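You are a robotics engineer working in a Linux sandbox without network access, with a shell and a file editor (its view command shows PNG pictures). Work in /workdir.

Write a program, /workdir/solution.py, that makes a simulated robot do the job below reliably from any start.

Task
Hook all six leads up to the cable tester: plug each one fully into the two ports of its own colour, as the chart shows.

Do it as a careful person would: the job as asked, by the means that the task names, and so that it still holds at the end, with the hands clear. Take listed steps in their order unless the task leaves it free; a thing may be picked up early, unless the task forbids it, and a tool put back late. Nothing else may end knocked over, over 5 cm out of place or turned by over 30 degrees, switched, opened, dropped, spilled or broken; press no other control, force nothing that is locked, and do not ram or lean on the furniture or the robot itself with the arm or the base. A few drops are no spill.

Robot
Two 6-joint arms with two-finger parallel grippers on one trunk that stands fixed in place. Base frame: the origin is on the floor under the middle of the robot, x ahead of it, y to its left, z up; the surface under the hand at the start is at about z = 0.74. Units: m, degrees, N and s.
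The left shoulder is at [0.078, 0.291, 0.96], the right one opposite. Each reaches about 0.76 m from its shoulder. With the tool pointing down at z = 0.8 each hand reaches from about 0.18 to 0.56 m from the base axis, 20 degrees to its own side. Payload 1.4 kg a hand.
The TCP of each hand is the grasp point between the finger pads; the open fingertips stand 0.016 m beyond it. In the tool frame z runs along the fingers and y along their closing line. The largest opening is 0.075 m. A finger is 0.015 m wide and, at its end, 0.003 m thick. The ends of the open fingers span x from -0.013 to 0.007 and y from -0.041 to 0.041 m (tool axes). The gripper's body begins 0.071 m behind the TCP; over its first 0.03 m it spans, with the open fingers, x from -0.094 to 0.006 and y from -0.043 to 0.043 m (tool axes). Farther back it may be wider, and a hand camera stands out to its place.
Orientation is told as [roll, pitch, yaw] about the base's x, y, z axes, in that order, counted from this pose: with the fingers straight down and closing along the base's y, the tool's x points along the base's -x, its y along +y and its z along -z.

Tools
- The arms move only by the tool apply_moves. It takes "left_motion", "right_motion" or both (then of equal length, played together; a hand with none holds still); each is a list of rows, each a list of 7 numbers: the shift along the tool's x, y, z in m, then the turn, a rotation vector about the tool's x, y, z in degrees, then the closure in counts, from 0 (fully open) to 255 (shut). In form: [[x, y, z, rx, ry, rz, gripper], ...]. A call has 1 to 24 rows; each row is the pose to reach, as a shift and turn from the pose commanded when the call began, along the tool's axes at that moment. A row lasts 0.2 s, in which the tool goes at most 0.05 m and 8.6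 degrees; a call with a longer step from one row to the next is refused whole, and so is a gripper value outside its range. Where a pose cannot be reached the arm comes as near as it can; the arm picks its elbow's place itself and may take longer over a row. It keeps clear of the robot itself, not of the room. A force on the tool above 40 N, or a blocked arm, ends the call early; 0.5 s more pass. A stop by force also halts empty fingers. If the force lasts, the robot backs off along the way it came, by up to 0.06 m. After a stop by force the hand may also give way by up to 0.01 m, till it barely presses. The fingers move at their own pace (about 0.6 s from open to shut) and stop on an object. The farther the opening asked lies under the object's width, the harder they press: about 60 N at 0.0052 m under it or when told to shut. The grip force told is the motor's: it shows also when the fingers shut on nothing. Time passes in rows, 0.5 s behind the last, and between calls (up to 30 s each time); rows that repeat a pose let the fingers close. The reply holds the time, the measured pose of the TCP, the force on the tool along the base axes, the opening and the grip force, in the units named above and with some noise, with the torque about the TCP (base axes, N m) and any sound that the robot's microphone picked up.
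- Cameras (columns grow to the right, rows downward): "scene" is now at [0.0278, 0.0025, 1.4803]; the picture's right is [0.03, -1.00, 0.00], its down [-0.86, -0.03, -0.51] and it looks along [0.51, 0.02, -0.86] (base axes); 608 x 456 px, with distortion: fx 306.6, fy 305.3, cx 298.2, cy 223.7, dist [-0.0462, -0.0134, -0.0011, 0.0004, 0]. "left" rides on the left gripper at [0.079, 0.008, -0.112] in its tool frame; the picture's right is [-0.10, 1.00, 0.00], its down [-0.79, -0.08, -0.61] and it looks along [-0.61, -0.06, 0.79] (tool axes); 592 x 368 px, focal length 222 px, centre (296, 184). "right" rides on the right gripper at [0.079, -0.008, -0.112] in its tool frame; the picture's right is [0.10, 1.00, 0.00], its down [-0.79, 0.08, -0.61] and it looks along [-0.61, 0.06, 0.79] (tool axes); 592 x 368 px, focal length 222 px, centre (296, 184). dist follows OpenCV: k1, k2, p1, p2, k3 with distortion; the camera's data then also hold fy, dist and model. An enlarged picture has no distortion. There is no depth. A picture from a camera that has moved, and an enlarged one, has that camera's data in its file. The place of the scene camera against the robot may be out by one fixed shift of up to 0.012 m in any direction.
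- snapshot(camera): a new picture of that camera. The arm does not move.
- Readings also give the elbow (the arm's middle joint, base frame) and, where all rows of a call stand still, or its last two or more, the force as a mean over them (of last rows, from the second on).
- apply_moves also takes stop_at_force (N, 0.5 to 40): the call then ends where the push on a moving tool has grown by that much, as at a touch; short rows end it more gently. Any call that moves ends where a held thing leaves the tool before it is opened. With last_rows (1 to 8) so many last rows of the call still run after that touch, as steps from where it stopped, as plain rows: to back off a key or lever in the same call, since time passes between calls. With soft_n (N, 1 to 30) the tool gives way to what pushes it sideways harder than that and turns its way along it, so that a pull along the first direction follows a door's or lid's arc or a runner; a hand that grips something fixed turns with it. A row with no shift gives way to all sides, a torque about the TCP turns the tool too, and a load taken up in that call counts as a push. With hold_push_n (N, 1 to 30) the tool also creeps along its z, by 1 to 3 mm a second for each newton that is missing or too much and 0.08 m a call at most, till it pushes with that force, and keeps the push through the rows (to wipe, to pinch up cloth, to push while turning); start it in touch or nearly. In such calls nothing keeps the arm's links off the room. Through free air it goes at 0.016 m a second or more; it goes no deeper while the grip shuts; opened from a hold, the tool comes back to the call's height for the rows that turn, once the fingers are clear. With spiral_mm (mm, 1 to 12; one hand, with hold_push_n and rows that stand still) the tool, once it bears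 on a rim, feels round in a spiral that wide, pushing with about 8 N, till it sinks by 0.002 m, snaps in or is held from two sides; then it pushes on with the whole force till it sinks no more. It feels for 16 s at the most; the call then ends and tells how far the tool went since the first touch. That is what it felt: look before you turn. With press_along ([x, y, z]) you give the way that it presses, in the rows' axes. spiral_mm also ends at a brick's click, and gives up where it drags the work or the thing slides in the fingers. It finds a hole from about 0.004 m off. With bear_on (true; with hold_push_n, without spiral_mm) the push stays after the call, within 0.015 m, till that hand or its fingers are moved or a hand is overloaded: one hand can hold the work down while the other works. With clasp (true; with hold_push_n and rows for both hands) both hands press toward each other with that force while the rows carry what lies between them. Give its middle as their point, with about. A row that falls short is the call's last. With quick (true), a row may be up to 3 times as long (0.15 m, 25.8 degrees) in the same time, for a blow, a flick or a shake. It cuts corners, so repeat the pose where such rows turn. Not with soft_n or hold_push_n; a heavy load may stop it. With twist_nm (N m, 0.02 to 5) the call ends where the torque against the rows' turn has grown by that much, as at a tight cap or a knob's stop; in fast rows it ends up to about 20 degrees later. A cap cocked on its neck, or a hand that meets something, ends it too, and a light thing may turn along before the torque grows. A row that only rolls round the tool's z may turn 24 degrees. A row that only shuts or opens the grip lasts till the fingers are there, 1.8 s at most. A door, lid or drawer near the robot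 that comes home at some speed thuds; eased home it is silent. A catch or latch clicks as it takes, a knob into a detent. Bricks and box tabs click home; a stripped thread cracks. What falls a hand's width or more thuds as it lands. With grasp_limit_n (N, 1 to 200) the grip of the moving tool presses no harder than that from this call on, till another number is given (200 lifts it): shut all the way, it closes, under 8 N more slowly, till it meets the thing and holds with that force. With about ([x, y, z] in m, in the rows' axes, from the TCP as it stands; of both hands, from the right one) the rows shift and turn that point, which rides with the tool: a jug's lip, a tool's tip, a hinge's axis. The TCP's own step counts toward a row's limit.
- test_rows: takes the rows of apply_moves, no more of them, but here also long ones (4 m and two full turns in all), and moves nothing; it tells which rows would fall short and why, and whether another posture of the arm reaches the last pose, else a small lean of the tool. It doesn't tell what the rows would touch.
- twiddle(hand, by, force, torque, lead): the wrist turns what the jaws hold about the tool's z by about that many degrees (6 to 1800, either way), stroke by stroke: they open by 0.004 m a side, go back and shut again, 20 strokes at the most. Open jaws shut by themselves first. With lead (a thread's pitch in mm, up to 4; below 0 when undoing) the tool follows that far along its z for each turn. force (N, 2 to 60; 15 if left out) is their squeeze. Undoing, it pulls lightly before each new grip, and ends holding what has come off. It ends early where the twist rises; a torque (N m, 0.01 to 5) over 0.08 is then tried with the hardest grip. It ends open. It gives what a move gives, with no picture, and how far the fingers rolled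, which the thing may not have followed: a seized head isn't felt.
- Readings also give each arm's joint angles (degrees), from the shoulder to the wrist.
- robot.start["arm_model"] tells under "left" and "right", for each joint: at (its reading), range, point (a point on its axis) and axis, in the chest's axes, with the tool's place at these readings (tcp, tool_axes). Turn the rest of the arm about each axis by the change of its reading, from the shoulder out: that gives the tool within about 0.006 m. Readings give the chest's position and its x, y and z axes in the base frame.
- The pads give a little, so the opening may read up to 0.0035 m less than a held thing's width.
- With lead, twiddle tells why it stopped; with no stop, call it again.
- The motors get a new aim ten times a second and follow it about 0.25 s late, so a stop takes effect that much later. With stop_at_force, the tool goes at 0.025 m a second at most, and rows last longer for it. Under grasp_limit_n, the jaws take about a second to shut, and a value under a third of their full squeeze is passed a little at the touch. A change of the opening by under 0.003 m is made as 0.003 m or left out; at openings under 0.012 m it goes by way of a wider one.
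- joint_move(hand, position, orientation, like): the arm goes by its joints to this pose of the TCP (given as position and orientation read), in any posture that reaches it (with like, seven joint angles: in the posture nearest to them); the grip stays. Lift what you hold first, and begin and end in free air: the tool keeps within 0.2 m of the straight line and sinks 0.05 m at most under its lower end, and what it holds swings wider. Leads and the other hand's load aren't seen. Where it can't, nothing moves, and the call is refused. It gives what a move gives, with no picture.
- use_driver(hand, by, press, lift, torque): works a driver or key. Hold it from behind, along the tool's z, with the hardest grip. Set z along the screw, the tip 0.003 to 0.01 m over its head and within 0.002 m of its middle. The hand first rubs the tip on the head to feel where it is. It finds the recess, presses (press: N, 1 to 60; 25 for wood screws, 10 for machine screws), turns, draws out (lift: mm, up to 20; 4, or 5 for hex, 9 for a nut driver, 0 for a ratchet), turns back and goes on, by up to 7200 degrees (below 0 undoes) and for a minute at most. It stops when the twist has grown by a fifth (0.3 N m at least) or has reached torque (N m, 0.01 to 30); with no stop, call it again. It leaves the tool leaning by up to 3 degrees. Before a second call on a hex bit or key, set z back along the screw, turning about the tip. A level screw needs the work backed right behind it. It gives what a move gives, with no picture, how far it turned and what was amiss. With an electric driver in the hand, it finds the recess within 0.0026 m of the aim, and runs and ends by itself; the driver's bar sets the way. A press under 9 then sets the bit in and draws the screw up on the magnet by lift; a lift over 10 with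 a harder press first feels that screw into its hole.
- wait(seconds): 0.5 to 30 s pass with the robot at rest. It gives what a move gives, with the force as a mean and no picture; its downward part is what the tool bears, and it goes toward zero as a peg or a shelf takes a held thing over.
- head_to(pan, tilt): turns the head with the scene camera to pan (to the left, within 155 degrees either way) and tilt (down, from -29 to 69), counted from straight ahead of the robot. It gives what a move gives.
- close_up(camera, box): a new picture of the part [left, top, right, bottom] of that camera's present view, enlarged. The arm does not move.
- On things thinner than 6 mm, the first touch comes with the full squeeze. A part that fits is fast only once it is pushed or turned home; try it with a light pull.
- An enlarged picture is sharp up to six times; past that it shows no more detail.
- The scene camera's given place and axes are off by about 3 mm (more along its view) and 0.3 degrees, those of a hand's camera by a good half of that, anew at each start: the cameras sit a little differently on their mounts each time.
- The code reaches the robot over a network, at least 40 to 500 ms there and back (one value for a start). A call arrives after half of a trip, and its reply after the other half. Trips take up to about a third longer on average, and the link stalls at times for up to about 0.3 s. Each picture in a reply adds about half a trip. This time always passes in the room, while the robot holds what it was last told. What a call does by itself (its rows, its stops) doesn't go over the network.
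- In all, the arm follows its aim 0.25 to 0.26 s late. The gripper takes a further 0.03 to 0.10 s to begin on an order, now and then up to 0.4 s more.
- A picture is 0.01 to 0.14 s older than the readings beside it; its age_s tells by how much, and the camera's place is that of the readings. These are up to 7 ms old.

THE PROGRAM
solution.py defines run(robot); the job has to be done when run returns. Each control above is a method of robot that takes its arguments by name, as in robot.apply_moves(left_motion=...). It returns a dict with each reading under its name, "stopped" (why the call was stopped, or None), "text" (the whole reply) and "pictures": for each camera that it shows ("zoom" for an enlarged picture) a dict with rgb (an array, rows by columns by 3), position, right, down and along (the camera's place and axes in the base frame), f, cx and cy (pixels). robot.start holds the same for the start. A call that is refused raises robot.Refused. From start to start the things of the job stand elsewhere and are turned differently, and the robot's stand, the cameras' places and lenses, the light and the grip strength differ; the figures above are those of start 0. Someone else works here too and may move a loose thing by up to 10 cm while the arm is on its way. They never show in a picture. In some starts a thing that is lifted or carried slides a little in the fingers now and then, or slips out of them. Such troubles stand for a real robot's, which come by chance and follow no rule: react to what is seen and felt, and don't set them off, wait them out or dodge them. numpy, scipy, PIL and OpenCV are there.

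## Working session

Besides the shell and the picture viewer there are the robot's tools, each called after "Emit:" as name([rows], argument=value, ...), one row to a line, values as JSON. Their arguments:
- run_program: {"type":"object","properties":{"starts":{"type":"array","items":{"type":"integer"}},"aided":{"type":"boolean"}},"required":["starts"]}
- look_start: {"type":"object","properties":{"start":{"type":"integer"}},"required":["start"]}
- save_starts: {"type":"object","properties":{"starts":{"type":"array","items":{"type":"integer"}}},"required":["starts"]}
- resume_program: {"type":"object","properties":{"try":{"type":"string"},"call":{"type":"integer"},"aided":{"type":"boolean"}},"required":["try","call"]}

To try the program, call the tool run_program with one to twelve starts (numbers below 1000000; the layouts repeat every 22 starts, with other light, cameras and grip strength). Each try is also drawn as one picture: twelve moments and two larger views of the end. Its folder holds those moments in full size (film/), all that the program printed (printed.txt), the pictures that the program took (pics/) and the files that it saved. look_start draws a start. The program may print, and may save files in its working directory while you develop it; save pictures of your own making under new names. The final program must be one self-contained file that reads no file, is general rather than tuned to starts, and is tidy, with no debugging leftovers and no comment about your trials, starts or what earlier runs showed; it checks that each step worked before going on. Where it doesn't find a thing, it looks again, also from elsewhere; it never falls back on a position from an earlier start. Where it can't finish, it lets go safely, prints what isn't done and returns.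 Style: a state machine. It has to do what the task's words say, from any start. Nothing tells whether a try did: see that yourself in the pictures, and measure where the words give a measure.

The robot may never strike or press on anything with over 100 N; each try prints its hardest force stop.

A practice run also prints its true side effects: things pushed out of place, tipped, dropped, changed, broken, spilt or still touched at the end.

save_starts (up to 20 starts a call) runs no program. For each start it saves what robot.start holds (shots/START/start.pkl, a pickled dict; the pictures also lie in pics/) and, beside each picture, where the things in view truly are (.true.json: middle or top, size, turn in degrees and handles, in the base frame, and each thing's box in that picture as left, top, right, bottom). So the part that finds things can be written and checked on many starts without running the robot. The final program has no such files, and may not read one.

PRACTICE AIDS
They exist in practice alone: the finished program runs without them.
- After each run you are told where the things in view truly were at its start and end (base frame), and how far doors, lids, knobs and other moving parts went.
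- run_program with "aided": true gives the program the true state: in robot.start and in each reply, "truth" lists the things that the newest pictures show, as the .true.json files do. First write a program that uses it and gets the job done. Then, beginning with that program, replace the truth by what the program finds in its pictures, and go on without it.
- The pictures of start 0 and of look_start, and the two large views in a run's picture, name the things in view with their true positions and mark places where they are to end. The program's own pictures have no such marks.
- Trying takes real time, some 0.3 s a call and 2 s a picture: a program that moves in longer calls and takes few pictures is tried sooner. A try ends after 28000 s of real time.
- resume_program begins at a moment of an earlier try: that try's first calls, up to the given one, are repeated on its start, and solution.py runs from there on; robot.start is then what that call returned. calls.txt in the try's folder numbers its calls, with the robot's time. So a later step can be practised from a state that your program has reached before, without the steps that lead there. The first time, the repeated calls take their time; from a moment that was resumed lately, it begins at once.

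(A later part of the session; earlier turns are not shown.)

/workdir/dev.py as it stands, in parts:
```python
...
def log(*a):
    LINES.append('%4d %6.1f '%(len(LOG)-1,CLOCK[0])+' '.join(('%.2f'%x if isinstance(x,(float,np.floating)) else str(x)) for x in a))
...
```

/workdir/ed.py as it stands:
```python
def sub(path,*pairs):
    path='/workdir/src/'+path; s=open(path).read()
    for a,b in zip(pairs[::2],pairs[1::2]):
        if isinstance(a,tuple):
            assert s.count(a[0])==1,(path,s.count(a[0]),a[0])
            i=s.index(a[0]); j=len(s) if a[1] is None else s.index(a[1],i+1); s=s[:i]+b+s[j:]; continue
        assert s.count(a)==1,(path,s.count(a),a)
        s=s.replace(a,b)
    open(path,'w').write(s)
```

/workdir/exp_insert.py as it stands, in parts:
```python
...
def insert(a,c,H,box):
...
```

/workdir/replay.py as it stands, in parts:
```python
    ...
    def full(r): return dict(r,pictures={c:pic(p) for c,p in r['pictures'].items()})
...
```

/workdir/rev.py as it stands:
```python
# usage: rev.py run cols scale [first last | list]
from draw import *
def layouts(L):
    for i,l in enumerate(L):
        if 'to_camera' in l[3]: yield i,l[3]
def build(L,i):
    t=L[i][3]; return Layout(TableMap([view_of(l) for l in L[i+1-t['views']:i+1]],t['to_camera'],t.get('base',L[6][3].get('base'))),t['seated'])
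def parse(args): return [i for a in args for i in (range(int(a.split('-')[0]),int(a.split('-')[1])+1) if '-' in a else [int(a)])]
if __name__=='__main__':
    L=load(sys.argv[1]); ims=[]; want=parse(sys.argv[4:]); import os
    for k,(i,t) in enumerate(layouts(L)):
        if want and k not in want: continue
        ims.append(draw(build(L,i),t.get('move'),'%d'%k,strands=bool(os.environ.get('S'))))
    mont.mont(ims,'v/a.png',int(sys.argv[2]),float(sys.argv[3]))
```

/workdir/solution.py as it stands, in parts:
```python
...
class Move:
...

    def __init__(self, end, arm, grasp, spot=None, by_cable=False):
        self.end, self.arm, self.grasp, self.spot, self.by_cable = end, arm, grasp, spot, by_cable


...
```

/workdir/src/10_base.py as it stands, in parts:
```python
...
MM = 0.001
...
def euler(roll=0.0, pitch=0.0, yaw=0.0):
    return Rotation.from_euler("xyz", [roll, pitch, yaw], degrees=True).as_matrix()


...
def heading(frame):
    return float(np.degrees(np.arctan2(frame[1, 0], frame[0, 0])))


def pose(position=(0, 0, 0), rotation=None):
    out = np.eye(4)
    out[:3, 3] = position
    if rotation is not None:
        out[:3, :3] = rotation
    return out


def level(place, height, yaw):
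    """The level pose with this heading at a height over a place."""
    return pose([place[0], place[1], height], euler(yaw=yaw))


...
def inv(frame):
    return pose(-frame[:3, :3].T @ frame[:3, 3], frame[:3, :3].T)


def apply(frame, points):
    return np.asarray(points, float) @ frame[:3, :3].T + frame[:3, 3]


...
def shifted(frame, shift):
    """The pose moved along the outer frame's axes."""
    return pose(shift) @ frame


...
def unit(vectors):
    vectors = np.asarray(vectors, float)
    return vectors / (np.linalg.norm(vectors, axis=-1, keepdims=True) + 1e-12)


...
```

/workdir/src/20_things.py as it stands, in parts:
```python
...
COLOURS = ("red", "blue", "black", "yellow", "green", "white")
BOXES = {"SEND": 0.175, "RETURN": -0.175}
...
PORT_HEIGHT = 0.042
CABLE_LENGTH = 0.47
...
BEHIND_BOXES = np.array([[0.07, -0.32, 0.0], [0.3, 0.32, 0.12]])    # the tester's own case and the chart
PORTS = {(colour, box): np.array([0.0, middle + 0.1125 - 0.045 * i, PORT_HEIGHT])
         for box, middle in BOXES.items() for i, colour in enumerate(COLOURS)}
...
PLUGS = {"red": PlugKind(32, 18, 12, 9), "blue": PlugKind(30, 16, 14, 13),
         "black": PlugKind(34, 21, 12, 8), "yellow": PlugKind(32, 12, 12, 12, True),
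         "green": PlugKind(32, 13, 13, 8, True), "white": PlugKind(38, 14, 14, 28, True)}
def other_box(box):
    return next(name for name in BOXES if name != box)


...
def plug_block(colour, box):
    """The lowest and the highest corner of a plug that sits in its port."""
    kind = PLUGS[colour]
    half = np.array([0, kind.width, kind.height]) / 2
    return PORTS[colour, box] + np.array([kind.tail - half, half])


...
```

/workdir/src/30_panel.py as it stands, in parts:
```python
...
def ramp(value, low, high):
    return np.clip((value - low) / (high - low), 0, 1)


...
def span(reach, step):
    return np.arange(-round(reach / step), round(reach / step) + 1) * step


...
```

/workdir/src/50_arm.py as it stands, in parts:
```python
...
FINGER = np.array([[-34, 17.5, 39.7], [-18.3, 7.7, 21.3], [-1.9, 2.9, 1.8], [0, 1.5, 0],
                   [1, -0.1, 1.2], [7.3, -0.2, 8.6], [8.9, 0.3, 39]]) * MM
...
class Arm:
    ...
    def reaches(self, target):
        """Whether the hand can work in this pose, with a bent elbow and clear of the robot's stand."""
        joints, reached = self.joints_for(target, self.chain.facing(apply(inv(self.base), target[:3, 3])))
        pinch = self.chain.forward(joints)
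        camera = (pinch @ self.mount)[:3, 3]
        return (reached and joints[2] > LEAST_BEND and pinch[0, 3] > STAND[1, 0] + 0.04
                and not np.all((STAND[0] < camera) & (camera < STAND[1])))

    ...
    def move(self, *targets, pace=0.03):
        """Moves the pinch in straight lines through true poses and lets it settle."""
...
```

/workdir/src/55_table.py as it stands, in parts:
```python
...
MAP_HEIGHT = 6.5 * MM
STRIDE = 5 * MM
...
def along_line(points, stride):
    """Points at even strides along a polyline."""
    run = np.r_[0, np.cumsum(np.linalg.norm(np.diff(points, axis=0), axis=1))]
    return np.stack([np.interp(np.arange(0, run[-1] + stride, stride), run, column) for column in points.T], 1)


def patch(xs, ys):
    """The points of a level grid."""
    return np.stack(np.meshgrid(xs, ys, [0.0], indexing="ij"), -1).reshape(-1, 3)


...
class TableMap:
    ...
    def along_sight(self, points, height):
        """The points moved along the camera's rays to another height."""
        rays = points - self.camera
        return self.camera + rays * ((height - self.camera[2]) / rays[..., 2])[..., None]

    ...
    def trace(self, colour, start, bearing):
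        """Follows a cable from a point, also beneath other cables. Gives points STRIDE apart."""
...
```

View /workdir/v/a.png

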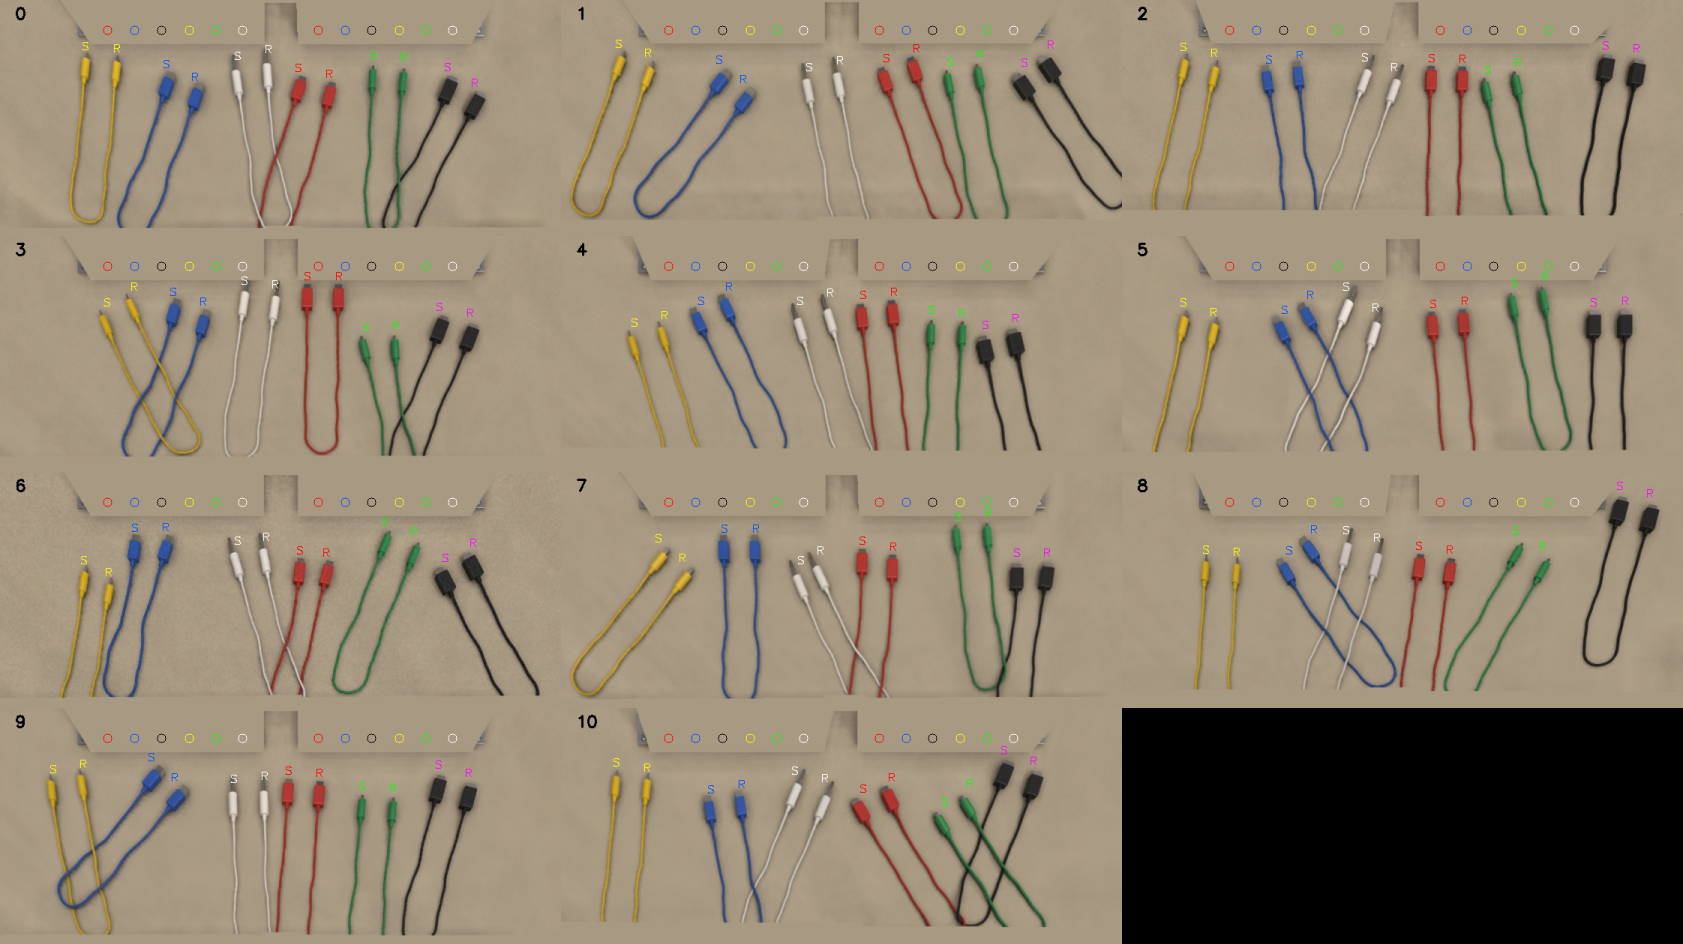

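```bash
cd /workdir && mkdir -p old/src_v2 && cp src/*.py old/src_v2/ && cat > src/70_plan.py <<'E'
# --------------------------------------------------------------------------
# Choosing the next move. A "place" is a level pose on a plug or cable, with x
# toward the pin; a "stance" is the hand's pose in that frame.
# --------------------------------------------------------------------------

GRASP_BACK, GRASP_HEIGHT = 19 * MM, 2.5 * MM    # the pinch behind a body's front and over its underside
GRASP_ROOM = 16 * MM                            # how much wider than a thing the fingers open
SLACK_SPAN, TAUT_SPAN = 0.33, 0.42              # distances between the two plugs of a lead
HALF_LEAD = int(CABLE_LENGTH / STRIDE / 2) + 2
# The bow that a hooked-up lead makes, from a port: x, and y toward its other port.
BOW = np.array([[0, 0], [-46, 0], [-68, 7], [-90, 26], [-120, 62], [-150, 105], [-200, 175]]) * MM
PLUGGING_STANCES = [pose(rotation=euler(yaw=yaw)) for yaw in (0, 12, -12, 24, -24)]
STANCES = PLUGGING_STANCES + [pose(euler(yaw=yaw) @ [-pitch / 8 * MM, 0, 0], euler(0, pitch, yaw))
                              for yaw, pitch in ((0, 20), (0, 40), (180, 40), (180, 20), (180, 0))]


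def hanging(count):
    """The heights along a cable that comes out of a seated plug."""
    return np.interp(np.arange(count) * STRIDE, [0, 0.05, 0.2], [PORT_HEIGHT, 0.038, 0.015])


def bow_of(colour):
    return np.vstack([along_line(PORTS[colour, box][:2] + BOW * [1, -np.sign(middle)], STRIDE)
                      for box, middle in BOXES.items()])


def place_on(plug, kind):
    middle = apply(plug, [-GRASP_BACK, 0, 0])
    return level(middle, middle[2] - kind.height / 2 + GRASP_HEIGHT, heading(plug))


def places_along(line):
    ways = -np.gradient(line, axis=0)
    return np.array([level(point, 0.0, np.degrees(np.arctan2(way[1], way[0]))) for point, way in zip(line, ways)])


def slid(place, bearing, lengths):
    """The place moved by each of these lengths in one direction."""
    return np.array([shifted(place, length * euler(yaw=bearing)[:, 0]) for length in lengths])


def hand_points(opening):
    """Points on the fingers, under the gripper's body and under the camera, in the pinch's frame."""
    finger = np.vstack([np.array([[-55, 22, 67]]) * MM, FINGER, np.array([[12, 8, 90], [0, 1.5, 0]]) * MM])
    finger = along_line(finger, 6 * MM) + [0, opening / 2, 0]
    body = patch(np.linspace(-0.055, 0.021, 6), np.linspace(-0.043, 0.043, 9))
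    body[:, 2] = 0.114 + 0.85 * body[:, 0]
    camera = patch([-0.15, -0.135, -0.12], [-0.02, -0.007, 0.007, 0.02]) + [0, 0, 0.035]
    return np.vstack([finger, finger * [1, -1, 1], body, camera])


def hindrance(places, opening, nose, points):
    """From 0 to 1, how nearly things with these points get between the fingers or lie over the nose."""
    local = (np.vstack([points, [9, 9, 9]]) - places[:, None, :3, 3]) @ places[:, :3, :3]
    x, aside = local[..., 0], np.maximum(np.abs(local[..., 1]) - opening / 2, 0)
    caught = 1 - ramp(np.hypot(x, 1.5 * aside), 3 * MM, 16 * MM)
    overhead = (local[..., 2] > 10 * MM) & (x > 0) & (x < nose) & (aside == 0)
    return np.maximum(caught, 0.4 * overhead).max(1)


def nearest(points, others):
    """Each point's distance from the nearest of the others, seen from above."""
    others = np.vstack([np.reshape(others, (-1, 2)), [9, 9]])
    return np.linalg.norm(points[:, None, :2] - others, axis=2).min(1)


class End:
    """A loose end of a lead: the box it belongs in, its plug's pose if seen, and its cable from there."""

    def __init__(self, colour, box, plug, cable):
        self.colour, self.box, self.plug, self.cable = colour, box, plug, cable[:HALF_LEAD]
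        self.name, self.mate_name = (colour, box), (colour, other_box(box))
        self.kind, self.port, self.outward = PLUGS[colour], PORTS[colour, box], np.sign(BOXES[box])
        self.opening, self.nose = self.kind.width + GRASP_ROOM, GRASP_BACK + self.kind.pin
        self.place = None if plug is None else place_on(plug, self.kind)
        self.point = cable[0] if plug is None else self.place[:2, 3]
        self.distance = abs(self.point[1] - self.port[1])
        self.strand = np.c_[self.cable, np.full(len(self.cable), 3 * MM)]
        if plug is not None:
            body = patch(np.linspace(-self.kind.length, 4 * MM, 8), np.array([-0.4, 0.4]) * self.kind.width)
            self.strand = np.vstack([self.strand, apply(plug, body)])

    def room_inside(self, points):
        """How far points lie from the mate's port toward this end's own."""
        return (points[..., 1] - PORTS[self.mate_name][1]) * self.outward

    def hindrance(self, points):
        return hindrance(self.place[None], self.opening, self.nose, points)[0]


class Move:
    """An arm takes an end at a place, and plugs it in, lifts it to a spot, slides it or tugs its cable there."""

    def __init__(self, way, end, arm, stance, place, spot=None):
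        self.way, self.end, self.arm, self.stance, self.place, self.spot = way, end, arm, stance, place, spot
        self.opening = GRASP_ROOM if way == "tug" else end.opening


class Layout:
    """The loose ends and everything in their way, as one survey of the table shows them."""

    def __init__(self, table, seated):
        self.table, self.seated = table, seated
        self.ends, self.strands = {}, {}
        self.blocks = np.array([BEHIND_BOXES, *map(box_block, BOXES), *(plug_block(*name) for name in seated)])
        for colour in COLOURS:
            self.read_lead(colour)
        self.strands.update({name: end.strand for name, end in self.ends.items()})

    def read_lead(self, colour):
        table, tail = self.table, PLUGS[colour].tail
        filled = [box for box in BOXES if (colour, box) in self.seated]
        empty = [box for box in BOXES if box not in filled]
        found = table.plugs(colour, filled)[:len(empty)] if empty else []
        plugs, cables = [plug for plug, _ in found], [cable for _, cable in found]
        for box in filled:
            port = PORTS[colour, box]
            cables.append(table.trace(colour, table.along_sight(port + tail, MAP_HEIGHT), 180))
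            near = cables[-1][:HALF_LEAD]
            strand = table.along_sight(np.c_[near, np.full(len(near), MAP_HEIGHT)], hanging(len(near)))
            self.strands[colour, box] = np.vstack([np.linspace(port, port + tail, 9), strand])
        if len(cables) == 1 and len(cables[0]) > HALF_LEAD:
            cables.insert(len(plugs), cables[0][::-1])
            plugs.append(None)
        if len(plugs) == 2:
            # The plug from which the cable runs anticlockwise goes to the left box, which leaves no loop.
            ring = np.vstack([cables[0][:HALF_LEAD], cables[1][:HALF_LEAD][::-1]])
            if cv2.contourArea(ring.astype(np.float32), oriented=True) < 0:
                empty.reverse()
        for box, plug, cable in zip(empty, plugs, cables):
            self.ends[colour, box] = End(colour, box, plug, cable)

    def others(self, end):
        return np.vstack([np.zeros((0, 3))] + [points for name, points in self.strands.items() if name != end.name])

    def clearance(self, pinch, opening):
        """The hand's distance from the boxes and from the seated plugs."""
        points = apply(pinch, hand_points(opening))[:, None]
        return np.linalg.norm(points - np.clip(points, self.blocks[:, 0], self.blocks[:, 1]), axis=2).min()

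    def neighbours(self, end):
        return [other for other in self.ends.values() if other.colour != end.colour]

    def covered_by(self, end):
        """How many loose plugs would lie under this lead once it is hooked up."""
        bow = np.insert(bow_of(end.colour), 2, PORT_HEIGHT, axis=1)
        return sum(other.hindrance(bow) for other in self.neighbours(end) if other.plug is not None)

    def haul(self, end):
        """How far the loose leads that lie on this one would be dragged when it is hooked up."""
        cable = np.vstack([end.cable, self.strands[end.mate_name][:9:-1, :2]])
        crossings = self.table.crossings(end.colour, cable, {other.colour for other in self.neighbours(end)})
        return nearest(crossings, bow_of(end.colour)).max(initial=0)

    def passes_loose_plugs(self, end, goal):
        return any((other.point[1] - end.point[1]) * (other.point[1] - goal[1]) < 0 for other in self.neighbours(end))

    def retreat(self, end):
        """How far a plug has to be drawn back before it can be lifted without hooking a cable."""
        x, y, z = apply(inv(end.place), self.others(end)).T
        overhead = (z > 10 * MM) & (x > 0) & (np.abs(y) < end.opening / 2)
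        return np.max(end.nose + 6 * MM - x[overhead], initial=0.012)


class Planner:
    """Picks the move that gets on with the job and least disturbs the leads that are still loose."""

    def __init__(self, layout, arms, setbacks):
        self.layout, self.arms, self.setbacks = layout, arms, setbacks

    def best_move(self):
        ends = self.layout.ends.values()
        grips = {end.name: self.free_grips(end) for end in ends}
        ranked = sorted(ends, key=lambda end: self.cost(end, not grips[end.name]))
        log("  ranks", " ".join("%s-%s%s %.1f" % (e.colour[:3], e.box[0], "" if grips[e.name] else "!", self.cost(e, not grips[e.name])) for e in ranked))
        return next(filter(None, (self.move_for(end, grips[end.name]) for end in ranked)), None)

    # -- Which end is next

    def must_make_way(self, end):
        """Whether this end lies where its mate, which is nearer its port, would have to cross it."""
        mate = self.layout.ends.get(end.mate_name)
        return mate is not None and mate.distance < end.distance and end.room_inside(end.point) < 0.028

    def cost(self, end, stuck):
        """First the plugs near their ports, then their mates from the middle out, then the outlying leads."""
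        layout, mate = self.layout, self.layout.ends.get(end.mate_name)
        cost = 0.5 * len(self.setbacks[end.name])
        if mate is None:
            return (cost + 1 + 6 * abs(PORTS[end.mate_name][1]) + min(12 * layout.haul(end), 1.3)
                    + 0.3 * layout.covered_by(end) + 0.5 * stuck)
        near, far = sorted((end, mate), key=lambda either: either.distance)
        first = far if self.must_make_way(far) else near
        outlying = ramp(-far.room_inside(far.point), 0.02, 0.07)
        if stuck:
            return cost + 0.8 + 2.4 * outlying + (end is not first) * (1 - outlying)
        return cost + near.distance + abs(end.point[1]) + 4.2 * outlying + 6 * (end is not first)

    # -- How the hand can take it

    def can_stand(self, arm, pinch, opening):
        return self.layout.clearance(pinch, opening) > 3 * MM and arm.reaches(pinch)

    def grips(self, place, opening):
        """The arms and stances in which a place can be taken, the plainest first."""
        arms = sorted(self.arms, key=lambda arm: -arm.outward * (place[1, 3] - arm.base[1, 3]))
        return [(arm, stance) for stance in STANCES for arm in arms if self.can_stand(arm, place @ stance, opening)]

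    def tries_at(self, end, point):
        """How often taking this end at this point has come to nothing."""
        return sum(np.linalg.norm(point - tried) < 0.012 for tried in self.setbacks[end.name])

    def free_grips(self, end):
        if end.plug is None or self.tries_at(end, end.point) > 1 or end.hindrance(self.layout.others(end)) > 0.8:
            return []
        return self.grips(end.place, end.opening)

    def plugging_grips(self, end, place):
        home = pose(end.port - [GRASP_BACK - 8 * MM, 0, 5 * MM])
        arms = sorted(self.arms, key=lambda arm: -arm.outward * (end.port[1] - arm.base[1, 3]))
        arms = [arm for arm in arms if arm.reaches(home)]
        return ((arm, stance) for stance in PLUGGING_STANCES for arm in arms
                if self.can_stand(arm, place @ stance, end.opening))

    # -- Where it goes

    def move_for(self, end, grips):
        if not grips:
            return self.drag(end)
        if self.must_make_way(end):
            return self.lift(end, grips) or self.plug(end) or self.drag(end)
        return self.plug(end) or self.lift(end, grips) or self.drag(end)

    def anchor(self, end):
        mate = self.layout.ends.get(end.mate_name)
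        return PORTS[end.mate_name][:2] if mate is None else mate.point

    def plug(self, end):
        grip = next(self.plugging_grips(end, end.place), None)
        if grip is None or np.linalg.norm(self.anchor(end) - end.port[:2]) > TAUT_SPAN:
            return None
        return Move("plug", end, *grip, end.place)

    def resting_spots(self, end):
        """Places for a plug between its ports, each turned as the springy cable will leave it there."""
        points = patch(np.arange(-0.26, -0.055, 0.015), span(0.36, 0.012))[:, :2]
        chords = points - self.anchor(end)
        spans = np.linalg.norm(chords, axis=1)
        usable = ((end.room_inside(points) > 0.045) & (spans < SLACK_SPAN) & (chords[:, 1] * end.outward > 0.04)
                  & (points[:, 0] + end.nose < -0.012))
        turns = np.arcsin(spans[usable] / (CABLE_LENGTH + 0.06)) - np.arcsin(chords[usable, 0] / spans[usable])
        return np.reshape([level(point, GRASP_HEIGHT, end.outward * np.clip(0.7 * np.degrees(turn), -20, 70))
                           for point, turn in zip(points[usable], turns)], (-1, 4, 4))

    def lift(self, end, grips, start=None):
        """Lays a plug on a free spot, if possible one from which an arm can take it to its port."""
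        spots, others = self.resting_spots(end), self.layout.others(end)
        points = spots[:, :2, 3]
        costs = 4 * np.linalg.norm(points - (end.point if start is None else start), axis=1)
        costs += 2 * (nearest(points, self.setbacks[end.name] + [end.point]) < 0.02)
        for ahead, weight in ((0, 2), (0.015, 1), (-0.015, 1), (-0.04, 0.6)):
            costs += weight * hindrance(spots @ pose([ahead, 0, 0]), end.opening + 8 * MM, end.nose, others)
        for crossing in self.layout.table.crossings(end.colour, end.cable, set(COLOURS) - {end.colour})[:1]:
            costs += 2 * ramp(unit(points - crossing) @ unit(crossing - end.point), -0.3, 0.3)
        best, least = None, 6.0
        for _ in range(min(40, len(spots))):
            spot, cost = spots[np.argmin(costs)], costs.min()
            if cost >= least:
                break
            grip = next((grip for grip in grips if self.can_stand(grip[0], spot @ grip[1], end.opening + 6 * MM)), None)
            if grip and not any(self.plugging_grips(end, shifted(spot, [0, -0.03 * end.outward, 0]))):
                cost += 1.0 if self.must_make_way(end) else 3.0
                costs += (np.abs(points[:, 1] - spot[1, 3]) < 0.015) * 0.3
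            if grip and cost < least:
                best, least = Move("lift", end, *grip, end.place, spot), cost
            costs += (np.linalg.norm(points - spot[:2, 3], axis=1) < 0.02) * 9
        return best

    def awkwardness(self, end, places):
        """How hard the plug would be to take at each of these places."""
        x, y = places[:, :2, 3].T
        return (1.5 * hindrance(places, end.opening + 0.015, end.nose, self.layout.others(end))
                + 1.5 * ramp(x, -0.09, -0.03) + ramp(-x, 0.2, 0.28) + ramp(np.abs(y), 0.36, 0.5))

    def drag(self, end):
        """Draws a plug that cannot be lifted as it lies into the open, by its body or by its cable."""
        others, lengths, choices = self.layout.others(end), np.arange(12) * 0.01, []
        takes = [("tug", GRASP_ROOM, 2 * i, place) for i, place in enumerate(places_along(end.cable[::2])) if i]
        takes += [] if end.plug is None else [("slide", end.opening, 0, end.place)]
        for way, opening, index, place in takes:
            options = []
            for turn in span(150, 30) if way == "slide" else span(60, 30):
                spots = results = slid(place, heading(place) + 180 + turn, lengths)
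                blocked = hindrance(spots, opening, 0, others)
                if way == "slide":
                    costs = 0.5 * blocked[0] + 25 * np.maximum.accumulate(blocked) * np.maximum(lengths - 0.035, 0)
                else:
                    trail = np.vstack([end.point, end.cable[1:index], spots[:, :2, 3]])
                    results = places_along(along_line(trail, 0.01))[:len(lengths)]
                    costs = 3 * blocked[0] + 0.25 * np.cumsum(np.maximum.accumulate(blocked)) + abs(turn) / 200
                costs += self.awkwardness(end, results) + 3 * np.abs(lengths - 0.05)
                options.append((costs[3:].min(), spots[3 + np.argmin(costs[3:])]))
            handicap = 4 * index * STRIDE + 0.8 * self.tries_at(end, place[:2, 3])
            choices += [(cost + handicap, way, opening, index, place, spot) for cost, spot in options]
        grips = {}
        for cost, way, opening, index, place, spot in sorted(choices, key=lambda choice: choice[0]):
            if index not in grips:
                grips[index] = self.grips(place, opening + 4 * MM)
            for arm, stance in grips[index]:
                if self.can_stand(arm, spot @ stance, opening + 4 * MM):
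                    log("  drag cost", cost, index)
                    return Move(way, end, arm, stance, place, spot)
        return None


E
```

```text
(no output)
```

```bash
cd /workdir && python3 - <<'E'
from ed import sub
sub('70_plan.py','enumerate(places_along(end.cable[::2]))','enumerate(places_along(end.cable)[::2])')
E
grep -h "sight" runs/013_*/log.txt | awk '{print $NF}' | sort | tr '\n' ' '; echo; grep -n "sight" runs/013_start1/log.txt | tail -9; sed -i 's/spot=None, by_cable=False/XX/' /dev/null; python3 rev.py 13_1 2 1 9 13 14 19
```

```text
0.00 0.00 0.00 0.00 0.00 0.00 0.53 0.69 0.71 0.76 0.77 0.78 0.78 0.83 0.83 0.85 0.85 0.86 0.86 0.86 0.88 0.88 0.89 0.89 0.89 0.91 0.91 0.91 0.92 0.92 0.92 0.92 0.92 0.93 0.93 0.93 0.94 0.94 0.94 0.94 0.95 0.95 0.95 0.95 0.95 0.95 0.96 0.96 0.96 0.96 0.97 0.97 0.98 0.99 0.99 0.99 0.99 0.99 0.99 0.99 0.99 1.00 1.00 1.00 
148: 361  452.7   sight [ 2.   0.3 -1.7  0.1  1.9 -1. ] 0.92
170: 408  505.5   sight [ 4.5  0.6 -0.8  0.2 -1.2  2.2] 0.99
180: 424  531.4   sight [0. 0. 0. 0. 0. 0.] 0.00
211: 466  591.5   sight [0. 0. 0. 0. 0. 0.] 0.00
220: 477  606.8   sight [ 0.  0.  0.  0.  0. -0.] 0.00
229: 488  622.2   sight [0. 0. 0. 0. 0. 0.] 0.00
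251: 514  658.4   sight [ 0.  0.  0.  0.  0. -0.] 0.00
259: 525  674.2   sight [ 0.  0.  0.  0.  0. -0.] 0.00
263: 535  688.4   sight [-1.1 -0.9 -0.9 -1.8  1.4 -1.7] 0.69sed: couldn't edit /dev/null: not a regular file
Traceback (most recent call last):
  File "/workdir/rev.py", line 13, in <module>
    ims.append(draw(build(L,i),t.get('move'),'%d'%k,strands=bool(os.environ.get('S'))))
               ~~~~^^^^^^^^^^^^^^^^^^^^^^^^^^^^^^^^^^^^^^^^^^^^^^^^^^^^^^^^^^^^^^^^^^^
  File "/workdir/draw.py", line 11, in draw
    cv2.putText(im,n[1][0],tuple(map_cells(e.place+[.035,.005]).astype(int)),0,.5,COL[n[0]],1)
                                           ~~~~~~~^~~~~~~~~~~~
ValueError: operands could not be broadcast together with shapes (4,4) (2,) 
```

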